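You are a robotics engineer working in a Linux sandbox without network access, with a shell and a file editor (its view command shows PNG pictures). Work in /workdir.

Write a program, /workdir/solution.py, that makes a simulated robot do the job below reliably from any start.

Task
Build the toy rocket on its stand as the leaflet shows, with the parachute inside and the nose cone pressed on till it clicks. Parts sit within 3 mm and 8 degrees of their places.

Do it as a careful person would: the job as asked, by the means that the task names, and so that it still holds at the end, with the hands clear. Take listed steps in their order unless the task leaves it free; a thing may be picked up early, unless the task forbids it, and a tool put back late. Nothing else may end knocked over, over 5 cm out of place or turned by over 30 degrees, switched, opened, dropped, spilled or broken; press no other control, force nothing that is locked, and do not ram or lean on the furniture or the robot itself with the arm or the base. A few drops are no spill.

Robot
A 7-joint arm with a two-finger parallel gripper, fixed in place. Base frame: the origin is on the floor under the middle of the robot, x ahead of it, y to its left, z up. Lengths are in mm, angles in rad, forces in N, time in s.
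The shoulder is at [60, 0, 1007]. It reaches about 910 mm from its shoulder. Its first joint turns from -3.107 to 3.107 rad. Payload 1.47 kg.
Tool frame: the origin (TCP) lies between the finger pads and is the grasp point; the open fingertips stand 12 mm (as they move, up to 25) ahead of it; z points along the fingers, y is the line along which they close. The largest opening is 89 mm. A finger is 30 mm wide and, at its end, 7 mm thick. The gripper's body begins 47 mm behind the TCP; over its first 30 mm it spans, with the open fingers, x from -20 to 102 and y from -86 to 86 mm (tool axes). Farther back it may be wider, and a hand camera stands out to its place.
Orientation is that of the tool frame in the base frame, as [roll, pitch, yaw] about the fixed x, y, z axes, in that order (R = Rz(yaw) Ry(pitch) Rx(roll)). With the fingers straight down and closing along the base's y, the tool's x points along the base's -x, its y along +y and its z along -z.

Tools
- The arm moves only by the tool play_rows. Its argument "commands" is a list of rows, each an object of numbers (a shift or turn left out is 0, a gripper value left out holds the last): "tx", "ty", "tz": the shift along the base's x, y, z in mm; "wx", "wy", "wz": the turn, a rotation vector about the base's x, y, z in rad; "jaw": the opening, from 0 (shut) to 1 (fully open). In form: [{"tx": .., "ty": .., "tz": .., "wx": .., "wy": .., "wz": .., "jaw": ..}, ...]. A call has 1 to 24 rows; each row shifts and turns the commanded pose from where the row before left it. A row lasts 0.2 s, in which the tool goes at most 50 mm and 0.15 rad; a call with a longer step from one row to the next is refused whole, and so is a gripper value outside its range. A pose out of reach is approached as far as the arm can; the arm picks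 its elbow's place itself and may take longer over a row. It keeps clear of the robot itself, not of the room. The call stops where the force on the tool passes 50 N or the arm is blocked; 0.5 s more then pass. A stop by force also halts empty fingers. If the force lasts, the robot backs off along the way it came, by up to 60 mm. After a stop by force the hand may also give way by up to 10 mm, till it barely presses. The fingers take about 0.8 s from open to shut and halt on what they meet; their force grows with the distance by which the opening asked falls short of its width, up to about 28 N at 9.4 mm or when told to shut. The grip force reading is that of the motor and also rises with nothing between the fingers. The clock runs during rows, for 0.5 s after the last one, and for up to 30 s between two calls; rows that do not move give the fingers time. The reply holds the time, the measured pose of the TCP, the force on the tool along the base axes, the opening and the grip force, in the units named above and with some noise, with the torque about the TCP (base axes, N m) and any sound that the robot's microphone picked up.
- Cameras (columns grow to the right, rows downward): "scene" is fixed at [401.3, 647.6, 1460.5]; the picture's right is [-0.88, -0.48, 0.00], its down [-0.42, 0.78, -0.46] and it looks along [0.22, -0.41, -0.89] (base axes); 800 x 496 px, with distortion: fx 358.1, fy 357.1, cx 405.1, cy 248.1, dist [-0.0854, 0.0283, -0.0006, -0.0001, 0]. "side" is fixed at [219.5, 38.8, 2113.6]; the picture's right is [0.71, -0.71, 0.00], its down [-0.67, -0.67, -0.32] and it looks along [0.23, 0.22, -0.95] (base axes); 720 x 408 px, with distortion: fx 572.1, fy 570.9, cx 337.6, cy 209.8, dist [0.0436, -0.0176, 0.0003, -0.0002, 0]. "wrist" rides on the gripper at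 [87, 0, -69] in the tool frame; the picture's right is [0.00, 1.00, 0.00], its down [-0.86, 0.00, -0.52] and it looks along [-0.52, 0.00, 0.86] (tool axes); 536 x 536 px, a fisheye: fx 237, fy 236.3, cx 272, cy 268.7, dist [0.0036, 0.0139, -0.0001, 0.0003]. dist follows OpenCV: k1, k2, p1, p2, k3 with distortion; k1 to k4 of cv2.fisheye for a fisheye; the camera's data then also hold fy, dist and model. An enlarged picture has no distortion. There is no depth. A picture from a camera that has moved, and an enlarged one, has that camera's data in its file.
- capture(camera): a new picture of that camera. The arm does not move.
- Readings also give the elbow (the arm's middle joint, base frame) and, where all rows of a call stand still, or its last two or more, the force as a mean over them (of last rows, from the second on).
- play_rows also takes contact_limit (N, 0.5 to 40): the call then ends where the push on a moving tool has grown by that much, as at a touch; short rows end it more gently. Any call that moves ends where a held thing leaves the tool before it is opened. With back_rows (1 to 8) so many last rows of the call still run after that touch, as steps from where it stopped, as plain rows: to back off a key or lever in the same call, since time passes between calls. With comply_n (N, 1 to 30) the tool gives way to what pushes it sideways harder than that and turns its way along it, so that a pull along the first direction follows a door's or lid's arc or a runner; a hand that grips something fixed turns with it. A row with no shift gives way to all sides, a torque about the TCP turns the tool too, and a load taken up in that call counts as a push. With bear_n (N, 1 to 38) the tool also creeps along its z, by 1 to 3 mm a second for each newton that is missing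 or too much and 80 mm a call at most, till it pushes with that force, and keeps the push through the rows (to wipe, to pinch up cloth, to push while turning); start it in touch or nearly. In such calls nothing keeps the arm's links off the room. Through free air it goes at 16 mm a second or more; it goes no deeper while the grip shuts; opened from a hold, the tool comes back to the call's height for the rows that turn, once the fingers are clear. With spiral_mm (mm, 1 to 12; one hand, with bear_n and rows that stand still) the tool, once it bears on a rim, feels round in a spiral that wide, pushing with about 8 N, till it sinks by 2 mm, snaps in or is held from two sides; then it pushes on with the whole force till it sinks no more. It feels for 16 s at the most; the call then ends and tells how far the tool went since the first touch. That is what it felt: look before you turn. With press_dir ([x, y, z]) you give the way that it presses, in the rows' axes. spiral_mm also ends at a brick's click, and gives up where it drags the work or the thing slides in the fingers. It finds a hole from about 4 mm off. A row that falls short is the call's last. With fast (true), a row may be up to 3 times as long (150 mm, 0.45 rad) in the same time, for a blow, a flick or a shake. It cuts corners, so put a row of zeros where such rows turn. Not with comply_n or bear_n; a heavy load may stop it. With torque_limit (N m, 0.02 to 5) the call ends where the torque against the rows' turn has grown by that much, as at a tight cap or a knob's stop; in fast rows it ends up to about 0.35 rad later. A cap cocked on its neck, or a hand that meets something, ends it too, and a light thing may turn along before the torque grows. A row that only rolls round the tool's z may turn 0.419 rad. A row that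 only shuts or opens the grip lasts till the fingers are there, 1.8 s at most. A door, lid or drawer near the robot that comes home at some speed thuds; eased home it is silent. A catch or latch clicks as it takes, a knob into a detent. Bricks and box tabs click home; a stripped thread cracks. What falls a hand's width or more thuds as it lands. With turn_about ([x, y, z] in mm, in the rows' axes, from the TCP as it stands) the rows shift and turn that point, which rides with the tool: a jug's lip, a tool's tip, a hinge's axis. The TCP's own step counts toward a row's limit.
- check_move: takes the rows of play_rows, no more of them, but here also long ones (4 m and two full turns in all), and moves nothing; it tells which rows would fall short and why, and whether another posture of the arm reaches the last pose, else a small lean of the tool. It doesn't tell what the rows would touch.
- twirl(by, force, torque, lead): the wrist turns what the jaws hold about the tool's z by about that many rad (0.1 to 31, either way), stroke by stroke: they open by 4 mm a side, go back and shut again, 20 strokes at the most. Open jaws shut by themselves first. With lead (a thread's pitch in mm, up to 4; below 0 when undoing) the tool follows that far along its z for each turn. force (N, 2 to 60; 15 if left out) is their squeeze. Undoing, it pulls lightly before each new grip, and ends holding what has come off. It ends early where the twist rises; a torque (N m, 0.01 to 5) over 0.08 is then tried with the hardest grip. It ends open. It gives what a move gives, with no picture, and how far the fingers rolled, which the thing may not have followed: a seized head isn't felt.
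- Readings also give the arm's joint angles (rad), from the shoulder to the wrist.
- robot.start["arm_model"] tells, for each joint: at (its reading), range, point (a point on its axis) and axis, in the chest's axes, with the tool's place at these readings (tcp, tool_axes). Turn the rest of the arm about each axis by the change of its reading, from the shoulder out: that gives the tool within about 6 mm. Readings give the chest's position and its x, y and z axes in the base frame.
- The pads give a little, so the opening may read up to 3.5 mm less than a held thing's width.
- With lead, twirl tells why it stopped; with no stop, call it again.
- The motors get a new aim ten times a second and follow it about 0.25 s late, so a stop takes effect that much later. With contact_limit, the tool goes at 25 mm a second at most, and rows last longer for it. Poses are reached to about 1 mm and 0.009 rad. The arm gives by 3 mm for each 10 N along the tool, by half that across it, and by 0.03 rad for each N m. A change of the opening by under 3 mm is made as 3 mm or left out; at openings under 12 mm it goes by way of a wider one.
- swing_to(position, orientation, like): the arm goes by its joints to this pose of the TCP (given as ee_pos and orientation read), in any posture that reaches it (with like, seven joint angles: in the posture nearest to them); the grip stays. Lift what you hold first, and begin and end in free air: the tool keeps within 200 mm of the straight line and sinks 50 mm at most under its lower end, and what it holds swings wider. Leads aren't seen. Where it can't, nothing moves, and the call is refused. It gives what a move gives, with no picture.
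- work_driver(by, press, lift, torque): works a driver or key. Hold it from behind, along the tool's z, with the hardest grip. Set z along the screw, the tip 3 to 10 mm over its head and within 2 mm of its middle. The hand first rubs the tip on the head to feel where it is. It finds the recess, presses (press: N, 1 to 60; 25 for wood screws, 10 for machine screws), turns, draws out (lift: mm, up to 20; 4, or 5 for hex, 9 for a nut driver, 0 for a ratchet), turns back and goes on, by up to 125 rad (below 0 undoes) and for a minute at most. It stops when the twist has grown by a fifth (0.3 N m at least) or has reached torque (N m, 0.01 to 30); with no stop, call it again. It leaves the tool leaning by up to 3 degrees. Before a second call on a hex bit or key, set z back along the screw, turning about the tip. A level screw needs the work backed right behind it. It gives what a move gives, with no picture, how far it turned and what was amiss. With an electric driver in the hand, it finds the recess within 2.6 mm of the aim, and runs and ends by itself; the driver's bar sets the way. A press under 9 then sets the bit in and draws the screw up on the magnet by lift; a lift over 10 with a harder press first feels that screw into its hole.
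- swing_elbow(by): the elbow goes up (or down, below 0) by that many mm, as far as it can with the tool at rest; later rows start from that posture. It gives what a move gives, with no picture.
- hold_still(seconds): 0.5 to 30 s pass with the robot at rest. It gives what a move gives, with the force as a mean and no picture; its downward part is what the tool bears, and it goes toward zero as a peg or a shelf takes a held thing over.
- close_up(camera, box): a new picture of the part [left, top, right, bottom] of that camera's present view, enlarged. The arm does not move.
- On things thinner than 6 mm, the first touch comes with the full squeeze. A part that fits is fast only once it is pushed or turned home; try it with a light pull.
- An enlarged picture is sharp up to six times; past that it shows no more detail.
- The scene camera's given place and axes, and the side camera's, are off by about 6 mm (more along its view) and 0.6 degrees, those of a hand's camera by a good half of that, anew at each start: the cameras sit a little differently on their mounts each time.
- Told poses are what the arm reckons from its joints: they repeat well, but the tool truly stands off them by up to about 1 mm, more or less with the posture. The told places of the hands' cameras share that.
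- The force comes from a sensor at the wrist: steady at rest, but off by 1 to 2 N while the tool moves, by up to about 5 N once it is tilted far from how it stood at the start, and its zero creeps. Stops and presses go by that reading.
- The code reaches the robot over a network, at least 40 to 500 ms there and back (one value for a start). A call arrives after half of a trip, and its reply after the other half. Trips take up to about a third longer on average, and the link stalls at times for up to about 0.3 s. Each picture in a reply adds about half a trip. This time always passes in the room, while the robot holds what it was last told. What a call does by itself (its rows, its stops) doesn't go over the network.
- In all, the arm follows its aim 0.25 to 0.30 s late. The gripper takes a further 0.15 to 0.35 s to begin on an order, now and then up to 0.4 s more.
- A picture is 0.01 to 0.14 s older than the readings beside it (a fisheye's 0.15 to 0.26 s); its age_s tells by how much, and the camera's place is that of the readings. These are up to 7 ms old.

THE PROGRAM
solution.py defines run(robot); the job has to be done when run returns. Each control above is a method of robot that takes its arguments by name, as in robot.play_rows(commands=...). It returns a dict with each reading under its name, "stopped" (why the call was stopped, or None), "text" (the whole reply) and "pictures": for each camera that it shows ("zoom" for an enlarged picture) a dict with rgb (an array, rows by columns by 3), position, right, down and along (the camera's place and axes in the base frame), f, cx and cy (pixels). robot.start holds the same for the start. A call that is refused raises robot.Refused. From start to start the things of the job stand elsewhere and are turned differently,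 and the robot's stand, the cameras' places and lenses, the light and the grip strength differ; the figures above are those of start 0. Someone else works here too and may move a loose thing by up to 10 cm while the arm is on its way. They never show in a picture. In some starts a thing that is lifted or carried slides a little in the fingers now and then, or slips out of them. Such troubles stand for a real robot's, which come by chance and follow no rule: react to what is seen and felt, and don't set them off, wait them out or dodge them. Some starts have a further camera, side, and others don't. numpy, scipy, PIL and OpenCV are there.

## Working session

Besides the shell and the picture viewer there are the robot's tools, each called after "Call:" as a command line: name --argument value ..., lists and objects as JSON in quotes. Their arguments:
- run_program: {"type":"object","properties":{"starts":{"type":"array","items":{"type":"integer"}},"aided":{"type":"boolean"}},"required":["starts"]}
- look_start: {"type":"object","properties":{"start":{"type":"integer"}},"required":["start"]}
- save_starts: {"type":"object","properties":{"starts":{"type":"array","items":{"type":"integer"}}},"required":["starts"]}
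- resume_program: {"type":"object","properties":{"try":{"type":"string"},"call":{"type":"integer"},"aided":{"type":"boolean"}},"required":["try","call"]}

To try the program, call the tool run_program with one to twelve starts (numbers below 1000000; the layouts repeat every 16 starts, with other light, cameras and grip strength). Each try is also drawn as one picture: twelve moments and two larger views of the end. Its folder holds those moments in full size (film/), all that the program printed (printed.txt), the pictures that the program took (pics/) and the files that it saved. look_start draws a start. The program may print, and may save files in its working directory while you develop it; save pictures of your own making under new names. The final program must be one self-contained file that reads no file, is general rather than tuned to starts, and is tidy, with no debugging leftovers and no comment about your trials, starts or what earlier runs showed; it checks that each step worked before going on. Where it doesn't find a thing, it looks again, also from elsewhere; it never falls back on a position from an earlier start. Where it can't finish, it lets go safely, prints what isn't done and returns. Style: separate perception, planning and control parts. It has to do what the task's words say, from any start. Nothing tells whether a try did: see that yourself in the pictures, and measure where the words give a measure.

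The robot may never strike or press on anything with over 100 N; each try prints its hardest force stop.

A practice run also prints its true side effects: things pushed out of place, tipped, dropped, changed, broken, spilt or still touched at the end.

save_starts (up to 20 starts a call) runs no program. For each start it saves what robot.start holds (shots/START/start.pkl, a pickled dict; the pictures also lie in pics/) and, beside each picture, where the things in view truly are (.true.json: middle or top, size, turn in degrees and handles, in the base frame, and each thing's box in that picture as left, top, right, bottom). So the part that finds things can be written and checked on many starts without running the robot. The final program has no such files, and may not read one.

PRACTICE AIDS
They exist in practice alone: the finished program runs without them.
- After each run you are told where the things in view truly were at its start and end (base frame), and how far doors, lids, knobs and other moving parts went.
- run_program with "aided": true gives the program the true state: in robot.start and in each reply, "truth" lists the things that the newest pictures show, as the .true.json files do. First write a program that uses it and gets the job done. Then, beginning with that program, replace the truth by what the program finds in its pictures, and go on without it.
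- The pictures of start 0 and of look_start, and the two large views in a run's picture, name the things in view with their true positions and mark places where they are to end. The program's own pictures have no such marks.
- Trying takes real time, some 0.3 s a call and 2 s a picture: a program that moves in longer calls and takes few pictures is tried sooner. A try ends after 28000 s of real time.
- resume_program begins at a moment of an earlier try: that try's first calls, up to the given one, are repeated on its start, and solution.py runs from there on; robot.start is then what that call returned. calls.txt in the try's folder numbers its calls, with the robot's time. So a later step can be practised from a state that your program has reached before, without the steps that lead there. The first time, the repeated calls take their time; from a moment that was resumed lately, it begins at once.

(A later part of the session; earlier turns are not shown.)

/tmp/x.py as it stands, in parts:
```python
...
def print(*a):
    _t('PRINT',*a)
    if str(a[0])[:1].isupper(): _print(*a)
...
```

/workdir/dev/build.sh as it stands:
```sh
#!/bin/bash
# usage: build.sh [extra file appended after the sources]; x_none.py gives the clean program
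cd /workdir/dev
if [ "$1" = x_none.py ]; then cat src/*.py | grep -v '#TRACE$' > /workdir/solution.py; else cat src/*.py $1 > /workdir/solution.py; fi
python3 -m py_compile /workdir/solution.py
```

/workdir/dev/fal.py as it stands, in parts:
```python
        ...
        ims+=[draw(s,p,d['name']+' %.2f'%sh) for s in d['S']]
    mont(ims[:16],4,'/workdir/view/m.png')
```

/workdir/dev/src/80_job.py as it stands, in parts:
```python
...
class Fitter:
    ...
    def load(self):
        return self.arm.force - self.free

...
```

View /workdir/runs/029_start9/film.png

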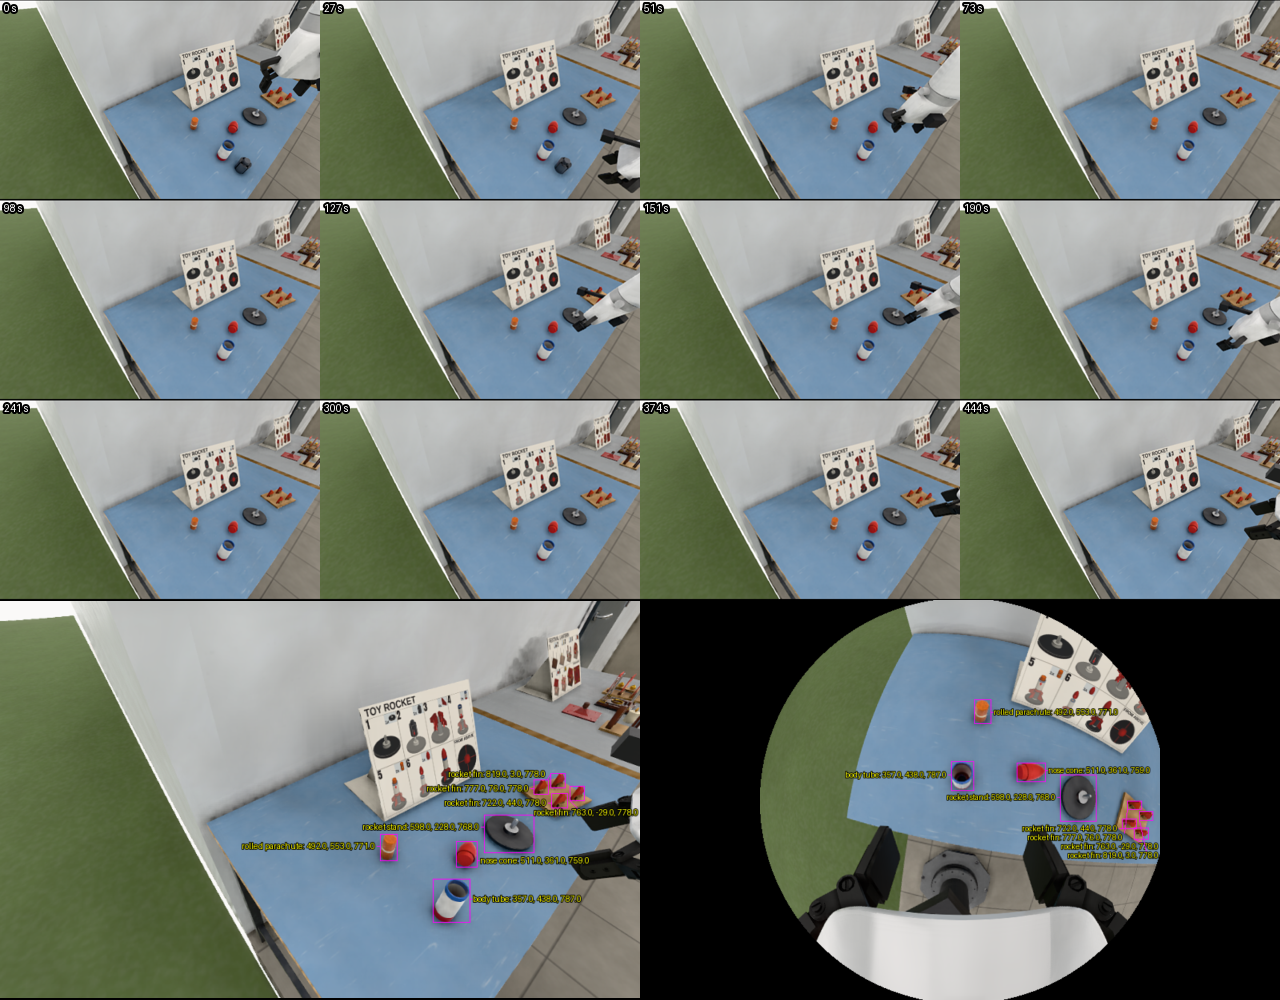

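```bash
cd /workdir && sed -n 40,50p runs/029_start9/trace.txt | cut -c1-200; for n in 265 307 349 390; do sed -n "$((n-3)),$((n-1))p" runs/029_start5/trace.txt | cut -c1-170; echo; done
python3 - <<'EOF'
import pickle,glob,numpy as np
for s in (5,9):
    for f in sorted(glob.glob(f'/workdir/runs/029_start{s}/o*.pkl'))[::-1]:
        d=pickle.load(open(f,'rb'))
        if d['kind']=='view' and d['table'] is not None: print(s,np.round(d['table'])); break
EOF
```

```text
  fit o009 tail section share 0.92 at [309.9, 373.2, 740.2] yaw 7.8 axis [0.001, -0.001, 1.0] moved [0.3, -0.4, 0.2]
#22 t34 play_rows 1 [0.2, -0.6, -0.1]   -> [303.4, 372.4, 845.9] F [0.5, 0.2, 0.1] w 64.0 q [1.0, 0.1, 0.1, 2.4, -0.1, 0.7, 1.0] | 
#23 t37 play_rows 13 [5.8, 0.8, -56.1] {'contact_limit': 6}  -> [309.0, 372.8, 788.9] F [0.1, 0.0, 0.4] w 64.0 q [0.9, 0.2, 0.0, 2.4, -0.2, 0.5, 1.0] | 
#24 t39 play_rows 1 [0.0, 0.0, 0.0]  [0.0] -> [308.9, 372.9, 789.1] F [0.0, -0.1, 0.3] w 41.2 q [0.9, 0.2, 0.0, 2.4, -0.2, 0.5, 1.0] | 
#25 t41 play_rows 5 [0.0, -0.0, 20.0]   -> [309.1, 373.5, 809.2] F [-0.1, -0.3, -0.6] w 41.2 q [0.9, 0.2, 0.1, 2.4, -0.2, 0.5, 1.0] | 
#26 t43 play_rows 5 [0.0, 0.0, 75.0]   -> [309.0, 373.6, 884.7] F [0.1, -0.1, -0.5] w 41.2 q [0.9, 0.0, 0.1, 2.3, -0.1, 0.8, 1.0] | 
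#27 t45 play_rows 4 [29.3, -14.9, 15.0]   -> [338.9, 358.8, 899.6] F [0.2, -0.3, -0.3] w 41.2 q [0.9, -0.0, 0.0, 2.3, -0.1, 0.8, 0.9] | 
#28 t47 play_rows 5 [42.8, -21.7, 0.0]  [0.7545045045045046] -> [381.1, 336.9, 899.3] F [-0.1, 0.1, 0.3] w 66.8 q [0.8, 0.0, -0.0, 2.2, -0.1, 0.8, 0.8] | heard: thud
#29 t48 hold_stil 0 [0.0, 0.0, 0.0] {'seconds': 0.5}  -> [380.9, 337.0, 899.4] F [-0.3, 0.1, 0.5] w 66.8 q [0.8, 0.0, 0.0, 2.2, -0.1, 0.8, 0.8] | heard: thud, thud
PRINT Trying again: the tail section was DROPPED
#30 t51 play_rows 4 [-3.1, -0.2, 29.8] {'contact_limit': 10}  -> [378.0, 336.3, 929.1] F [-0.3, 0.1, 0.3] w 66.8 q [0.8, -0.0, 0.0, 2.2, -0.1, 0.9, 0.8] | 
#158 t313 play_rows 6 [-54.6, 101.2, 15.0]   -> [573.4, 145.8, 912.9] F [0.0, 0.3, -0.2] w 2.6 q [0.1, 0.3, 0.2, 1.9, -0.0, 1.0, -2.6] | 
#159 t315 play_rows 5 [-22.8, 42.2, 0.0]  [0.3141891891891892] -> [551.1, 187.9, 912.5] F [0.1, 0.1, 0.0] w 28.1 q [0.2, 0.2, 0.2, 1.9, -0.1, 1.0, -2.5] | heard: thud
#160 t317 hold_stil 0 [0.0, 0.0, 0.0] {'seconds': 0.5}  -> [551.3, 187.8, 912.6] F [0.1, 0.2, 0.1] w 28.1 q [0.2, 0.2, 0.2, 1.9, -0.1, 1.0, -2.5] | 

#182 t361 play_rows 4 [-0.3, 0.8, 15.0]   -> [601.0, -13.4, 914.9] F [0.2, 0.4, -0.2] w 2.6 q [-0.1, 0.2, 0.1, 2.0, -0.1, 0.9, -2.7] | 
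#183 t363 play_rows 5 [-16.6, 45.0, 0.0]  [0.3141891891891892] -> [583.4, 32.4, 914.9] F [0.2, 0.4, -0.1] w 28.1 q [-0.0, 0.2, 0.1, 2.0, -0.1, 0.9, -2.6] | heard: thud
#184 t365 hold_stil 0 [0.0, 0.0, 0.0] {'seconds': 0.5}  -> [583.5, 32.3, 914.8] F [0.2, 0.4, -0.1] w 28.1 q [-0.0, 0.2, 0.1, 2.0, -0.1, 0.9, -2.6] | 

#206 t408 play_rows 7 [-50.0, 160.5, 15.0]   -> [501.7, 239.3, 914.5] F [0.0, 0.6, 0.1] w 2.6 q [0.3, 0.2, 0.2, 1.9, 0.0, 1.1, -2.6] | 
#207 t410 play_rows 5 [-14.3, 45.8, 0.0]  [0.3141891891891892] -> [487.2, 285.8, 914.6] F [0.0, 0.3, 0.5] w 28.1 q [0.3, 0.3, 0.3, 1.9, -0.0, 1.1, -2.5] | heard: thud
#208 t412 hold_stil 0 [0.0, 0.0, 0.0] {'seconds': 0.5}  -> [487.3, 285.5, 914.8] F [-0.0, 0.4, 0.5] w 28.1 q [0.3, 0.3, 0.3, 1.9, -0.0, 1.1, -2.5] | 

#229 t454 play_rows 4 [-6.6, 40.3, 15.0]   -> [518.5, 61.5, 912.9] F [0.0, 0.4, 0.2] w 2.6 q [0.0, 0.0, 0.1, 2.2, 0.0, 0.9, -2.7] | 
#230 t456 play_rows 5 [-7.8, 47.4, 0.0]  [0.3141891891891892] -> [510.0, 108.3, 912.8] F [0.2, 0.5, 0.2] w 28.1 q [0.1, 0.0, 0.1, 2.2, -0.0, 0.9, -2.6] | heard: thud, thu
#231 t457 hold_stil 0 [0.0, 0.0, 0.0] {'seconds': 0.5}  -> [510.1, 108.0, 912.8] F [0.2, 0.3, 0.2] w 28.1 q [0.1, 0.0, 0.1, 2.2, -0.0, 0.9, -2.6] | 

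5 [[1240.  180.]
 [1190.  240.]
 [1110.  320.]
 [ 410. 1010.]
 [ 380. 1010.]
 [ -80.  550.]
 [ -80.  530.]
 [ 150.  290.]
 [ 410.   30.]
 [ 750. -300.]
 [ 780. -300.]
 [ 870. -220.]
 [ 880. -210.]
 [1240.  160.]]
9 [[1330.  220.]
 [1320.  240.]
 [ 550. 1010.]
 [ 520. 1010.]
 [  60.  550.]
 [  60.  530.]
 [ 300.  280.]
 [ 330.  250.]
 [ 890. -300.]
 [ 920. -300.]
 [1330.  110.]]
```

```bash
cd /workdir/dev && bash build.sh x_none.py && cmp ../solution.py bak/clean_029.py && grep -c -E "DROPPED|TRACE|pickle|open\(" ../solution.py; wc -l ../solution.py; head -24 ../solution.py
```

```text
0
2449 ../solution.py
"""Builds the toy rocket on its stand: tail section, four fins, body tube, parachute, nose cone.

Perception  finds the parts by colour in whole pictures of the hand camera, and measures them by
            fitting their edges in enlarged pictures.
Planning    chooses grips, places and routes that are in reach and touch nothing.
Control     moves the arm and the jaws, and takes the pictures.
The job     ties these together. Each part is measured, picked up, measured again in the fingers,
            fitted by feel and looked over; what has moved or slipped is searched for and taken anew.

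Lengths are in mm, angles in rad and forces in N; poses are in the base frame unless said otherwise.
"""
import copy
import itertools
import math
import warnings

import cv2
import numpy as np
from scipy.optimize import least_squares
from scipy.spatial.transform import Rotation

warnings.filterwarnings('ignore', 'Gimbal lock')
```

Call:
run_program --starts '[56,57,58,59,60,61,62,63,64,65,66,67]'

```text
start 56: the program ran to its end; ended at 610 s after 348 calls; force stops 0; side effects: none; picture: runs/030_start56/film.png
truly, at the start (base frame, mm): rocket stand middle [653.0, 223.0, 768.0], turned -50.0 degrees; tail section middle [552.0, 112.0, 776.0], turned 66.0 degrees; rocket fin middle [641.0, -9.0, 778.0], turned -65.0 degrees; rocket fin middle [699.0, 18.0, 778.0], turned -65.0 degrees; rocket fin middle [676.0, -85.0, 778.0], turned -65.0 degrees; rocket fin middle [734.0, -58.0, 778.0], turned -65.0 degrees; body tube middle [553.0, 378.0, 787.0], turned 175.0 degrees; rolled parachute middle [315.0, 397.0, 771.0], turned -139.0 degrees; nose cone middle [383.0, 253.0, 759.0], turned -44.0 degrees; fin holder middle [687.0, -33.0, 752.0], turned -65.0 degrees
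truly, at the end (base frame, mm): rocket stand middle [653.0, 223.0, 768.0], turned -50.0 degrees; tail section middle [653.0, 223.0, 802.0], turned 41.0 degrees; rocket fin middle [680.0, 247.0, 795.0], turned 41.0 degrees; rocket fin middle [629.0, 250.0, 795.0], turned 131.0 degrees; rocket fin middle [677.0, 196.0, 795.0], turned -49.0 degrees; rocket fin middle [626.0, 199.0, 795.0], turned -139.0 degrees; body tube middle [653.0, 223.0, 869.0], turned 157.0 degrees; rolled parachute middle [655.0, 223.0, 871.0], turned -172.0 degrees; nose cone middle [653.0, 223.0, 942.0], turned -138.0 degrees; fin holder middle [688.0, -32.0, 752.0], turned -65.0 degrees
Trying again: a move was stopped: stopped in row 7: the force on the tool changed by as much as was asked; the commanded pose now lies on the row's line, as far along as the tool got
Trying again: a move was stopped: stopped in row 6: the force on the tool changed by as much as was asked; the commanded pose now lies on the row's line, as far along as the tool got
The rocket is built.

start 57: the program ran to its end; ended at 559 s after 347 calls; force stops 0; side effects: none; picture: runs/030_start57/film.png
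truly, at the start (base frame, mm): rocket stand middle [598.0, 228.0, 768.0], turned -166.0 degrees; tail section middle [311.0, 374.0, 776.0], turned 8.0 degrees; rocket fin middle [722.0, 44.0, 778.0], turned -60.0 degrees; rocket fin middle [777.0, 76.0, 778.0], turned -60.0 degrees; rocket fin middle [763.0, -29.0, 778.0], turned -60.0 degrees; rocket fin middle [819.0, 3.0, 778.0], turned -60.0 degrees; body tube middle [357.0, 438.0, 787.0], turned -126.0 degrees; rolled parachute middle [492.0, 553.0, 771.0], turned 12.0 degrees; nose cone middle [511.0, 361.0, 759.0], turned -85.0 degrees
truly, at the end (base frame, mm): rocket stand middle [598.0, 228.0, 768.0], turned -166.0 degrees; tail section middle [598.0, 228.0, 802.0], turned 14.0 degrees; rocket fin middle [633.0, 236.0, 796.0], turned 14.0 degrees; rocket fin middle [607.0, 193.0, 795.0], turned -76.0 degrees; rocket fin middle [589.0, 263.0, 795.0], turned 104.0 degrees; rocket fin middle [562.0, 220.0, 796.0], turned -171.0 degrees; body tube middle [598.0, 228.0, 869.0], turned -157.0 degrees; rolled parachute middle [446.0, 157.0, 756.0], turned 84.0 degrees; nose cone middle [598.0, 228.0, 942.0], turned -136.0 degrees
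Trying again: the parachute is not where it was
Trying again: the parachute is not where it was
Trying again: the parachute is not where it was
Trying again: the parachute has slid in the fingers
Trying again: the parachute has slid in the fingers
The rocket is built.

start 58: the program ran to its end; ended at 488 s after 298 calls; force stops 0; side effects: none; picture: runs/030_start58/film.png
truly, at the start (base frame, mm): rocket stand middle [405.0, 414.0, 768.0], turned -115.0 degrees; tail section middle [261.0, 459.0, 776.0], turned -151.0 degrees; rocket fin middle [633.0, 332.0, 778.0], turned -62.0 degrees; rocket fin middle [690.0, 361.0, 778.0], turned -62.0 degrees; rocket fin middle [672.0, 257.0, 778.0], turned -62.0 degrees; rocket fin middle [728.0, 287.0, 778.0], turned -62.0 degrees; body tube middle [317.0, 573.0, 787.0], turned -154.0 degrees; rolled parachute middle [598.0, 215.0, 771.0], turned 100.0 degrees; nose cone middle [569.0, 415.0, 759.0], turned 161.0 degrees
truly, at the end (base frame, mm): rocket stand middle [405.0, 414.0, 768.0], turned -115.0 degrees; tail section middle [405.0, 414.0, 802.0], turned 155.0 degrees; rocket fin middle [421.0, 446.0, 795.0], turned 64.0 degrees; rocket fin middle [372.0, 429.0, 795.0], turned 155.0 degrees; rocket fin middle [438.0, 398.0, 795.0], turned -25.0 degrees; rocket fin middle [390.0, 381.0, 796.0], turned -115.0 degrees; body tube middle [406.0, 414.0, 869.0], turned -165.0 degrees; rolled parachute middle [404.0, 415.0, 871.0], turned 127.0 degrees; nose cone middle [406.0, 414.0, 942.0], turned -27.0 degrees
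The rocket is built.

start 59: the program ran to its end; ended at 634 s after 343 calls; force stops 0; side effects: none; picture: runs/030_start59/film.png
truly, at the start (base frame, mm): rocket stand middle [416.0, 213.0, 768.0], turned -36.0 degrees; tail section middle [328.0, 385.0, 776.0], turned 163.0 degrees; rocket fin middle [579.0, 47.0, 778.0], turned -38.0 degrees; rocket fin middle [618.0, 98.0, 778.0], turned -38.0 degrees; rocket fin middle [646.0, -4.0, 778.0], turned -38.0 degrees; rocket fin middle [685.0, 46.0, 778.0], turned -38.0 degrees; body tube middle [516.0, 322.0, 787.0], turned 118.0 degrees; rolled parachute middle [256.0, 250.0, 771.0], turned 16.0 degrees; nose cone middle [457.0, 395.0, 759.0], turned 172.0 degrees; fin holder middle [631.0, 47.0, 752.0], turned -38.0 degrees
truly, at the end (base frame, mm): rocket stand middle [416.0, 214.0, 768.0], turned -36.0 degrees; tail section middle [416.0, 214.0, 802.0], turned 143.0 degrees; rocket fin middle [438.0, 243.0, 795.0], turned 53.0 degrees; rocket fin middle [445.0, 192.0, 795.0], turned -37.0 degrees; rocket fin middle [387.0, 235.0, 796.0], turned 143.0 degrees; rocket fin middle [395.0, 184.0, 795.0], turned -127.0 degrees; body tube middle [417.0, 214.0, 869.0], turned 111.0 degrees; rolled parachute middle [418.0, 212.0, 871.0], turned -7.0 degrees; nose cone middle [417.0, 214.0, 942.0], turned -80.0 degrees; fin holder middle [630.0, 47.0, 752.0], turned -37.0 degrees; leaflet middle [722.0, 465.0, 873.0], turned -43.0 degrees
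Trying again: the fin did not go into its slot
The rocket is built.

start 60: the program ran to its end; ended at 616 s after 300 calls; force stops 0; side effects: none; picture: runs/030_start60/film.png
truly, at the start (base frame, mm): rocket stand middle [536.0, -94.0, 768.0], turned 4.0 degrees; tail section middle [346.0, 241.0, 776.0], turned -15.0 degrees; rocket fin middle [427.0, -248.0, 778.0], turned -82.0 degrees; rocket fin middle [490.0, -239.0, 778.0], turned -82.0 degrees; rocket fin middle [438.0, -331.0, 778.0], turned -82.0 degrees; rocket fin middle [502.0, -323.0, 778.0], turned -82.0 degrees; body tube middle [415.0, 182.0, 787.0], turned -30.0 degrees; rolled parachute middle [321.0, 17.0, 771.0], turned -21.0 degrees; nose cone middle [414.0, -5.0, 759.0], turned -85.0 degrees; fin holder middle [464.0, -284.0, 752.0], turned -82.0 degrees; leaflet middle [780.0, -208.0, 873.0], turned -81.0 degrees
truly, at the end (base frame, mm): rocket stand middle [536.0, -94.0, 768.0], turned 4.0 degrees; tail section middle [536.0, -94.0, 802.0], turned -176.0 degrees; rocket fin middle [573.0, -91.0, 796.0], turned 3.0 degrees; rocket fin middle [538.0, -130.0, 795.0], turned -86.0 degrees; rocket fin middle [534.0, -58.0, 795.0], turned 94.0 degrees; rocket fin middle [500.0, -96.0, 795.0], turned -176.0 degrees; body tube middle [536.0, -94.0, 869.0], turned -71.0 degrees; rolled parachute middle [534.0, -92.0, 871.0], turned -35.0 degrees; nose cone middle [536.0, -94.0, 942.0], turned 169.0 degrees; fin holder middle [464.0, -284.0, 752.0], turned -82.0 degrees; leaflet middle [780.0, -208.0, 873.0], turned -81.0 degrees
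The rocket is built.

start 61: the program ran to its end; ended at 967 s after 533 calls; force stops 0; side effects: none; picture: runs/030_start61/film.png
truly, at the start (base frame, mm): rocket stand middle [488.0, 422.0, 768.0], turned -36.0 degrees; tail section middle [543.0, 124.0, 776.0], turned -52.0 degrees; rocket fin middle [700.0, 63.0, 778.0], turned -7.0 degrees; rocket fin middle [708.0, 126.0, 778.0], turned -7.0 degrees; rocket fin middle [783.0, 52.0, 778.0], turned -7.0 degrees; rocket fin middle [792.0, 115.0, 778.0], turned -7.0 degrees; body tube middle [554.0, 237.0, 787.0], turned -1.0 degrees; rolled parachute middle [359.0, 393.0, 771.0], turned -137.0 degrees; nose cone middle [651.0, 369.0, 760.0], turned -83.0 degrees; fin holder middle [745.0, 89.0, 752.0], turned -7.0 degrees
truly, at the end (base frame, mm): rocket stand middle [487.0, 424.0, 768.0], turned -46.0 degrees; tail section middle [487.0, 424.0, 802.0], turned 134.0 degrees; rocket fin middle [513.0, 449.0, 796.0], turned 44.0 degrees; rocket fin middle [462.0, 449.0, 795.0], turned 135.0 degrees; rocket fin middle [513.0, 398.0, 795.0], turned -46.0 degrees; rocket fin middle [461.0, 398.0, 795.0], turned -136.0 degrees; body tube middle [487.0, 424.0, 869.0], turned 13.0 degrees; rolled parachute middle [489.0, 425.0, 871.0], turned -149.0 degrees; nose cone middle [487.0, 424.0, 942.0], turned -92.0 degrees
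Trying again: the tail section is not where it was
Trying again: the tail section is not in its place
Trying again: the tail section could not be gripped where it was
Trying again: the tail section could not be gripped where it was
Trying again: the fin did not go into its slot
The rocket is built.

start 62: the program ran to its end; ended at 490 s after 308 calls; force stops 0; side effects: none; picture: runs/030_start62/film.png
truly, at the start (base frame, mm): rocket stand middle [438.0, 527.0, 768.0], turned -30.0 degrees; tail section middle [556.0, 288.0, 776.0], turned 172.0 degrees; rocket fin middle [636.0, 214.0, 778.0], turned -53.0 degrees; rocket fin middle [687.0, 252.0, 778.0], turned -53.0 degrees; rocket fin middle [686.0, 147.0, 778.0], turned -53.0 degrees; rocket fin middle [737.0, 185.0, 778.0], turned -53.0 degrees; body tube middle [184.0, 424.0, 787.0], turned -148.0 degrees; rolled parachute middle [590.0, 423.0, 771.0], turned 168.0 degrees; nose cone middle [369.0, 383.0, 759.0], turned -155.0 degrees
truly, at the end (base frame, mm): rocket stand middle [438.0, 527.0, 768.0], turned -30.0 degrees; tail section middle [438.0, 527.0, 802.0], turned -121.0 degrees; rocket fin middle [457.0, 558.0, 796.0], turned 59.0 degrees; rocket fin middle [407.0, 545.0, 795.0], turned 150.0 degrees; rocket fin middle [470.0, 508.0, 796.0], turned -31.0 degrees; rocket fin middle [420.0, 495.0, 796.0], turned -121.0 degrees; body tube middle [438.0, 527.0, 869.0], turned -164.0 degrees; rolled parachute middle [440.0, 526.0, 871.0], turned -174.0 degrees; nose cone middle [438.0, 527.0, 942.0], turned -105.0 degrees
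The rocket is built.

start 63: the program ran to its end; ended at 465 s after 308 calls; force stops 0; side effects: none; picture: runs/030_start63/film.png
truly, at the start (base frame, mm): rocket stand middle [501.0, 162.0, 768.0], turned -123.0 degrees; tail section middle [334.0, 277.0, 776.0], turned 177.0 degrees; rocket fin middle [707.0, 15.0, 778.0], turned -45.0 degrees; rocket fin middle [752.0, 60.0, 778.0], turned -45.0 degrees; rocket fin middle [766.0, -44.0, 778.0], turned -45.0 degrees; rocket fin middle [811.0, 1.0, 778.0], turned -45.0 degrees; body tube middle [297.0, 478.0, 787.0], turned 110.0 degrees; rolled parachute middle [455.0, 356.0, 771.0], turned -117.0 degrees; nose cone middle [557.0, 347.0, 760.0], turned -22.0 degrees; fin holder middle [758.0, 9.0, 752.0], turned -45.0 degrees
truly, at the end (base frame, mm): rocket stand middle [501.0, 162.0, 768.0], turned -123.0 degrees; tail section middle [501.0, 162.0, 802.0], turned 146.0 degrees; rocket fin middle [521.0, 192.0, 795.0], turned 56.0 degrees; rocket fin middle [531.0, 142.0, 795.0], turned -34.0 degrees; rocket fin middle [471.0, 182.0, 795.0], turned 146.0 degrees; rocket fin middle [480.0, 132.0, 795.0], turned -124.0 degrees; body tube middle [501.0, 162.0, 869.0], turned 75.0 degrees; rolled parachute middle [502.0, 163.0, 871.0], turned -138.0 degrees; nose cone middle [501.0, 162.0, 942.0], turned -177.0 degrees; fin holder middle [758.0, 9.0, 752.0], turned -45.0 degrees
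The rocket is built.

start 64: the program ran to its end; ended at 682 s after 419 calls; force stops 0; side effects: none; picture: runs/030_start64/film.png
truly, at the start (base frame, mm): rocket stand middle [438.0, 677.0, 768.0], turned 8.0 degrees; tail section middle [432.0, 241.0, 776.0], turned -119.0 degrees; rocket fin middle [606.0, 178.0, 778.0], turned -47.0 degrees; rocket fin middle [653.0, 221.0, 778.0], turned -47.0 degrees; rocket fin middle [663.0, 116.0, 778.0], turned -47.0 degrees; rocket fin middle [710.0, 159.0, 778.0], turned -47.0 degrees; body tube middle [422.0, 502.0, 787.0], turned 139.0 degrees; rolled parachute middle [336.0, 565.0, 771.0], turned 167.0 degrees; nose cone middle [309.0, 334.0, 759.0], turned -97.0 degrees
truly, at the end (base frame, mm): rocket stand middle [196.0, 606.0, 768.0], turned 7.0 degrees; tail section middle [196.0, 606.0, 802.0], turned -83.0 degrees; rocket fin middle [232.0, 610.0, 795.0], turned 7.0 degrees; rocket fin middle [200.0, 570.0, 795.0], turned -83.0 degrees; rocket fin middle [160.0, 602.0, 795.0], turned -173.0 degrees; rocket fin middle [192.0, 642.0, 795.0], turned 97.0 degrees; body tube middle [196.0, 606.0, 869.0], turned 161.0 degrees; rolled parachute middle [197.0, 608.0, 871.0], turned -174.0 degrees; nose cone middle [196.0, 606.0, 942.0], turned -86.0 degrees
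Trying again: the fin has slid in the fingers
Trying again: the fin has slid in the fingers
Trying again: a move was stopped: stopped in row 6: the force on the tool changed by as much as was asked; the commanded pose now lies on the row's line, as far along as the tool got
Trying again: the fin has slid in the fingers
Trying again: the fin slipped out of the fingers
The rocket is built.

start 65: the program ran to its end; ended at 497 s after 307 calls; force stops 0; side effects: none; picture: runs/030_start65/film.png
truly, at the start (base frame, mm): rocket stand middle [426.0, 325.0, 768.0], turned -51.0 degrees; tail section middle [332.0, 397.0, 776.0], turned 64.0 degrees; rocket fin middle [538.0, 145.0, 778.0], turned -49.0 degrees; rocket fin middle [587.0, 187.0, 778.0], turned -49.0 degrees; rocket fin middle [594.0, 82.0, 778.0], turned -49.0 degrees; rocket fin middle [642.0, 124.0, 778.0], turned -49.0 degrees; body tube middle [342.0, 571.0, 787.0], turned 151.0 degrees; rolled parachute middle [226.0, 427.0, 771.0], turned 74.0 degrees; nose cone middle [245.0, 522.0, 759.0], turned -64.0 degrees
truly, at the end (base frame, mm): rocket stand middle [426.0, 325.0, 768.0], turned -51.0 degrees; tail section middle [426.0, 325.0, 802.0], turned 39.0 degrees; rocket fin middle [454.0, 348.0, 796.0], turned 39.0 degrees; rocket fin middle [449.0, 297.0, 795.0], turned -51.0 degrees; rocket fin middle [403.0, 353.0, 795.0], turned 129.0 degrees; rocket fin middle [398.0, 302.0, 795.0], turned -141.0 degrees; body tube middle [426.0, 325.0, 869.0], turned 130.0 degrees; rolled parachute middle [427.0, 325.0, 871.0], turned 38.0 degrees; nose cone middle [426.0, 325.0, 942.0], turned -111.0 degrees; leaflet middle [626.0, 458.0, 873.0], turned -59.0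 degrees; fin holder middle [589.0, 135.0, 752.0], turned -49.0 degrees
Trying again: the tail section is not where it was
The rocket is built.

start 66: the program ran to its end; ended at 501 s after 286 calls; force stops 0; side effects: none; picture: runs/030_start66/film.png
truly, at the start (base frame, mm): rocket stand middle [443.0, 303.0, 768.0], turned 43.0 degrees; tail section middle [256.0, 251.0, 776.0], turned 65.0 degrees; rocket fin middle [614.0, 217.0, 778.0], turned -17.0 degrees; rocket fin middle [633.0, 279.0, 778.0], turned -17.0 degrees; rocket fin middle [694.0, 192.0, 778.0], turned -17.0 degrees; rocket fin middle [713.0, 253.0, 778.0], turned -17.0 degrees; body tube middle [328.0, 528.0, 787.0], turned -157.0 degrees; rolled parachute middle [299.0, 461.0, 771.0], turned -3.0 degrees; nose cone middle [216.0, 375.0, 759.0], turned -51.0 degrees; fin holder middle [662.0, 236.0, 752.0], turned -17.0 degrees; leaflet middle [702.0, 516.0, 873.0], turned -48.0 degrees
truly, at the end (base frame, mm): rocket stand middle [443.0, 303.0, 768.0], turned 43.0 degrees; tail section middle [443.0, 303.0, 802.0], turned 44.0 degrees; rocket fin middle [469.0, 328.0, 795.0], turned 44.0 degrees; rocket fin middle [468.0, 277.0, 796.0], turned -46.0 degrees; rocket fin middle [418.0, 330.0, 795.0], turned 134.0 degrees; rocket fin middle [417.0, 278.0, 795.0], turned -136.0 degrees; body tube middle [443.0, 303.0, 869.0], turned -173.0 degrees; rolled parachute middle [443.0, 305.0, 871.0], turned -18.0 degrees; nose cone middle [443.0, 303.0, 942.0], turned 149.0 degrees; fin holder middle [662.0, 235.0, 752.0], turned -17.0 degrees; leaflet middle [702.0, 516.0, 873.0], turned -48.0 degrees
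The rocket is built.

start 67: the program ran to its end; ended at 569 s after 358 calls; force stops 0; side effects: none; picture: runs/030_start67/film.png
truly, at the start (base frame, mm): rocket stand middle [473.0, 423.0, 768.0], turned 48.0 degrees; tail section middle [246.0, 431.0, 776.0], turned -156.0 degrees; rocket fin middle [505.0, 101.0, 778.0], turned -50.0 degrees; rocket fin middle [555.0, 142.0, 778.0], turned -50.0 degrees; rocket fin middle [559.0, 37.0, 778.0], turned -50.0 degrees; rocket fin middle [608.0, 77.0, 778.0], turned -50.0 degrees; body tube middle [338.0, 542.0, 787.0], turned 72.0 degrees; rolled parachute middle [590.0, 253.0, 771.0], turned -138.0 degrees; nose cone middle [379.0, 341.0, 759.0], turned -12.0 degrees; fin holder middle [556.0, 90.0, 752.0], turned -50.0 degrees
truly, at the end (base frame, mm): rocket stand middle [473.0, 423.0, 768.0], turned 48.0 degrees; tail section middle [473.0, 423.0, 802.0], turned -133.0 degrees; rocket fin middle [498.0, 450.0, 796.0], turned 47.0 degrees; rocket fin middle [447.0, 448.0, 795.0], turned 137.0 degrees; rocket fin middle [500.0, 399.0, 795.0], turned -43.0 degrees; rocket fin middle [448.0, 397.0, 795.0], turned -133.0 degrees; body tube middle [473.0, 423.0, 869.0], turned 59.0 degrees; rolled parachute middle [474.0, 425.0, 871.0], turned -122.0 degrees; nose cone middle [473.0, 423.0, 942.0], turned -105.0 degrees; fin holder middle [556.0, 90.0, 752.0], turned -51.0 degrees
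Trying again: the fin has slid in the fingers
Trying again: the fin has slid in the fingers
The rocket is built.
```

```bash
cd /workdir/runs/030_start57 && ls; wc -l calls.txt; sed -n '225,347p' calls.txt | cut -c1-170; ls pics | tail -70 | tr '\n' ' '
```

```text
calls.txt
film
film.png
pics
printed.txt
solution.py
347 calls.txt
225 358.6 s play_rows
226 359.6 s play_rows
227 360.9 s play_rows
228 362.6 s play_rows
229 362.8 s close_up
230 364.5 s play_rows
231 366.2 s play_rows
232 367.8 s swing_to
233 369.9 s play_rows
234 370.1 s capture
235 370.4 s close_up
236 375.0 s play_rows
237 376.8 s swing_to
238 378.6 s play_rows
239 378.8 s close_up
240 381.1 s play_rows
241 382.6 s play_rows
242 385.0 s play_rows
243 385.1 s capture
244 385.4 s close_up
245 385.7 s capture
246 387.9 s play_rows
247 388.0 s close_up
248 390.4 s play_rows
249 390.7 s close_up
250 394.6 s play_rows
251 396.4 s swing_to
252 398.3 s play_rows
253 398.5 s close_up
254 400.7 s play_rows
255 402.2 s play_rows
256 404.9 s play_rows
257 405.1 s capture
258 405.4 s close_up
259 407.7 s play_rows
260 409.1 s swing_to
261 411.0 s play_rows
262 411.1 s close_up
263 413.4 s play_rows
264 414.9 s play_rows
265 416.6 s play_rows
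266 417.9 s swing_to
267 418.1 s capture
268 418.3 s close_up
269 422.0 s play_rows
270 426.2 s swing_to
271 428.1 s play_rows
272 428.3 s close_up
273 429.4 s play_rows
274 431.4 s play_rows
275 433.4 s play_rows
276 435.1 s play_rows
277 437.1 s play_rows
278 441.2 s play_rows
279 445.1 s play_rows
280 446.9 s swing_to
281 447.0 s close_up
282 449.8 s play_rows
283 449.9 s close_up
284 452.5 s play_rows
285 452.6 s close_up
286 455.1 s play_rows
287 455.3 s close_up
288 457.2 s play_rows
289 458.9 s play_rows
290 462.2 s play_rows
291 463.7 s play_rows
292 465.2 s play_rows
293 466.7 s play_rows
294 468.2 s play_rows
295 469.7 s play_rows
296 471.1 s play_rows
297 472.6 s play_rows
298 474.1 s play_rows
299 475.8 s play_rows
300 477.5 s play_rows
301 477.7 s close_up
302 479.6 s play_rows
303 481.9 s swing_to
304 483.8 s play_rows
305 484.0 s capture
306 484.2 s close_up
307 489.7 s play_rows
308 491.7 s swing_to
309 493.6 s play_rows
310 493.8 s close_up
311 494.8 s play_rows
312 497.7 s play_rows
313 500.0 s play_rows
314 501.7 s play_rows
315 504.9 s play_rows
316 509.6 s play_rows
317 511.8 s play_rows
318 511.9 s close_up
319 514.8 s play_rows
320 515.0 s close_up
321 517.3 s play_rows
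322 519.0 s play_rows
323 521.1 s play_rows
324 522.6 s play_rows
325 524.1 s play_rows
326 525.1 s play_rows
327 526.4 s play_rows
328 528.1 s play_rows
329 528.2 s close_up
330 530.2 s play_rows
331 532.2 s play_rows
332 535.7 s swing_to
333 537.6 s play_rows
334 537.8 s close_up
335 539.6 s play_rows
336 541.3 s play_rows
337 543.0 s play_rows
338 544.7 s play_rows
339 546.4 s play_rows
340 548.1 s play_rows
341 549.8 s play_rows
342 551.5 s play_rows
343 553.2 s play_rows
344 554.6 s play_rows
345 554.8 s close_up
346 556.9 s play_rows
347 559.1 s swing_to
238_zoom.json 238_zoom.png 240_wrist.json 240_wrist.png 241_zoom.json 241_zoom.png 245_zoom.json 245_zoom.png 253_zoom.json 253_zoom.png 256_zoom.json 256_zoom.png 268_zoom.json 268_zoom.png 274_wrist.json 274_wrist.png 275_zoom.json 275_zoom.png 279_zoom.json 279_zoom.png 284_wrist.json 284_wrist.png 285_zoom.json 285_zoom.png 286_wrist.json 286_wrist.png 288_zoom.json 288_zoom.png 290_zoom.json 290_zoom.png 294_zoom.json 294_zoom.png 298_wrist.json 298_wrist.png 299_zoom.json 299_zoom.png 304_zoom.json 304_zoom.png 309_wrist.json 309_wrist.png 310_zoom.json 310_zoom.png 315_zoom.json 315_zoom.png 324_zoom.json 324_zoom.png 326_zoom.json 326_zoom.png 329_zoom.json 329_zoom.png 331_zoom.json 331_zoom.png 346_zoom.json 346_zoom.png 350_wrist.json 350_wrist.png 351_zoom.json 351_zoom.png 355_zoom.json 355_zoom.png 364_zoom.json 364_zoom.png 366_zoom.json 366_zoom.png 375_zoom.json 375_zoom.png 381_zoom.json 381_zoom.png 392_zoom.json 392_zoom.png 
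```

View /workdir/runs/030_start57/film.png

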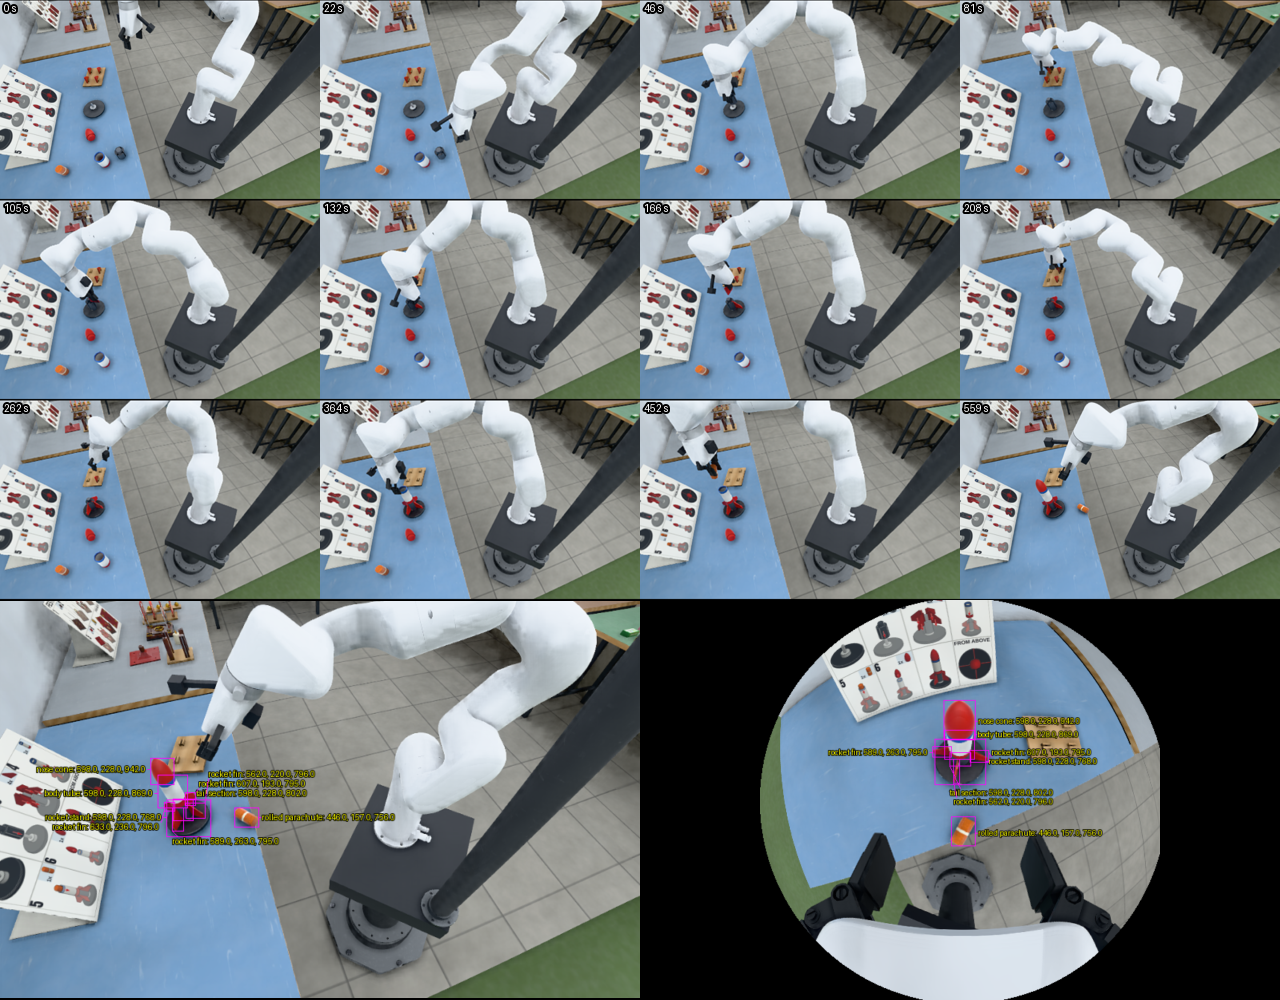

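```bash
cd /workdir && cat > dev/pm.py <<'EOF'
import sys,glob,cv2,numpy as np
run=sys.argv[1]; ims=[]
for n in sys.argv[2:]:
    f=glob.glob(f'/workdir/runs/{run}/pics/{int(n):03d}_*.png')[0]
    im=cv2.imread(f); s=330/max(im.shape[:2]); im=cv2.resize(im,None,fx=s,fy=s,interpolation=cv2.INTER_AREA)
    c=np.zeros((330,330,3),np.uint8); c[:im.shape[0],:im.shape[1]]=im; cv2.putText(c,n,(5,18),0,0.6,(0,255,255),2); ims.append(c)
while len(ims)%4: ims.append(0*ims[0])
cv2.imwrite('/workdir/view/m.png',np.vstack([np.hstack(ims[i:i+4]) for i in range(0,len(ims),4)]))
EOF
python3 dev/pm.py 030_start57 275 279 285 294 304 310 315 324 326 329 331 346
```

```text
(no output)
```

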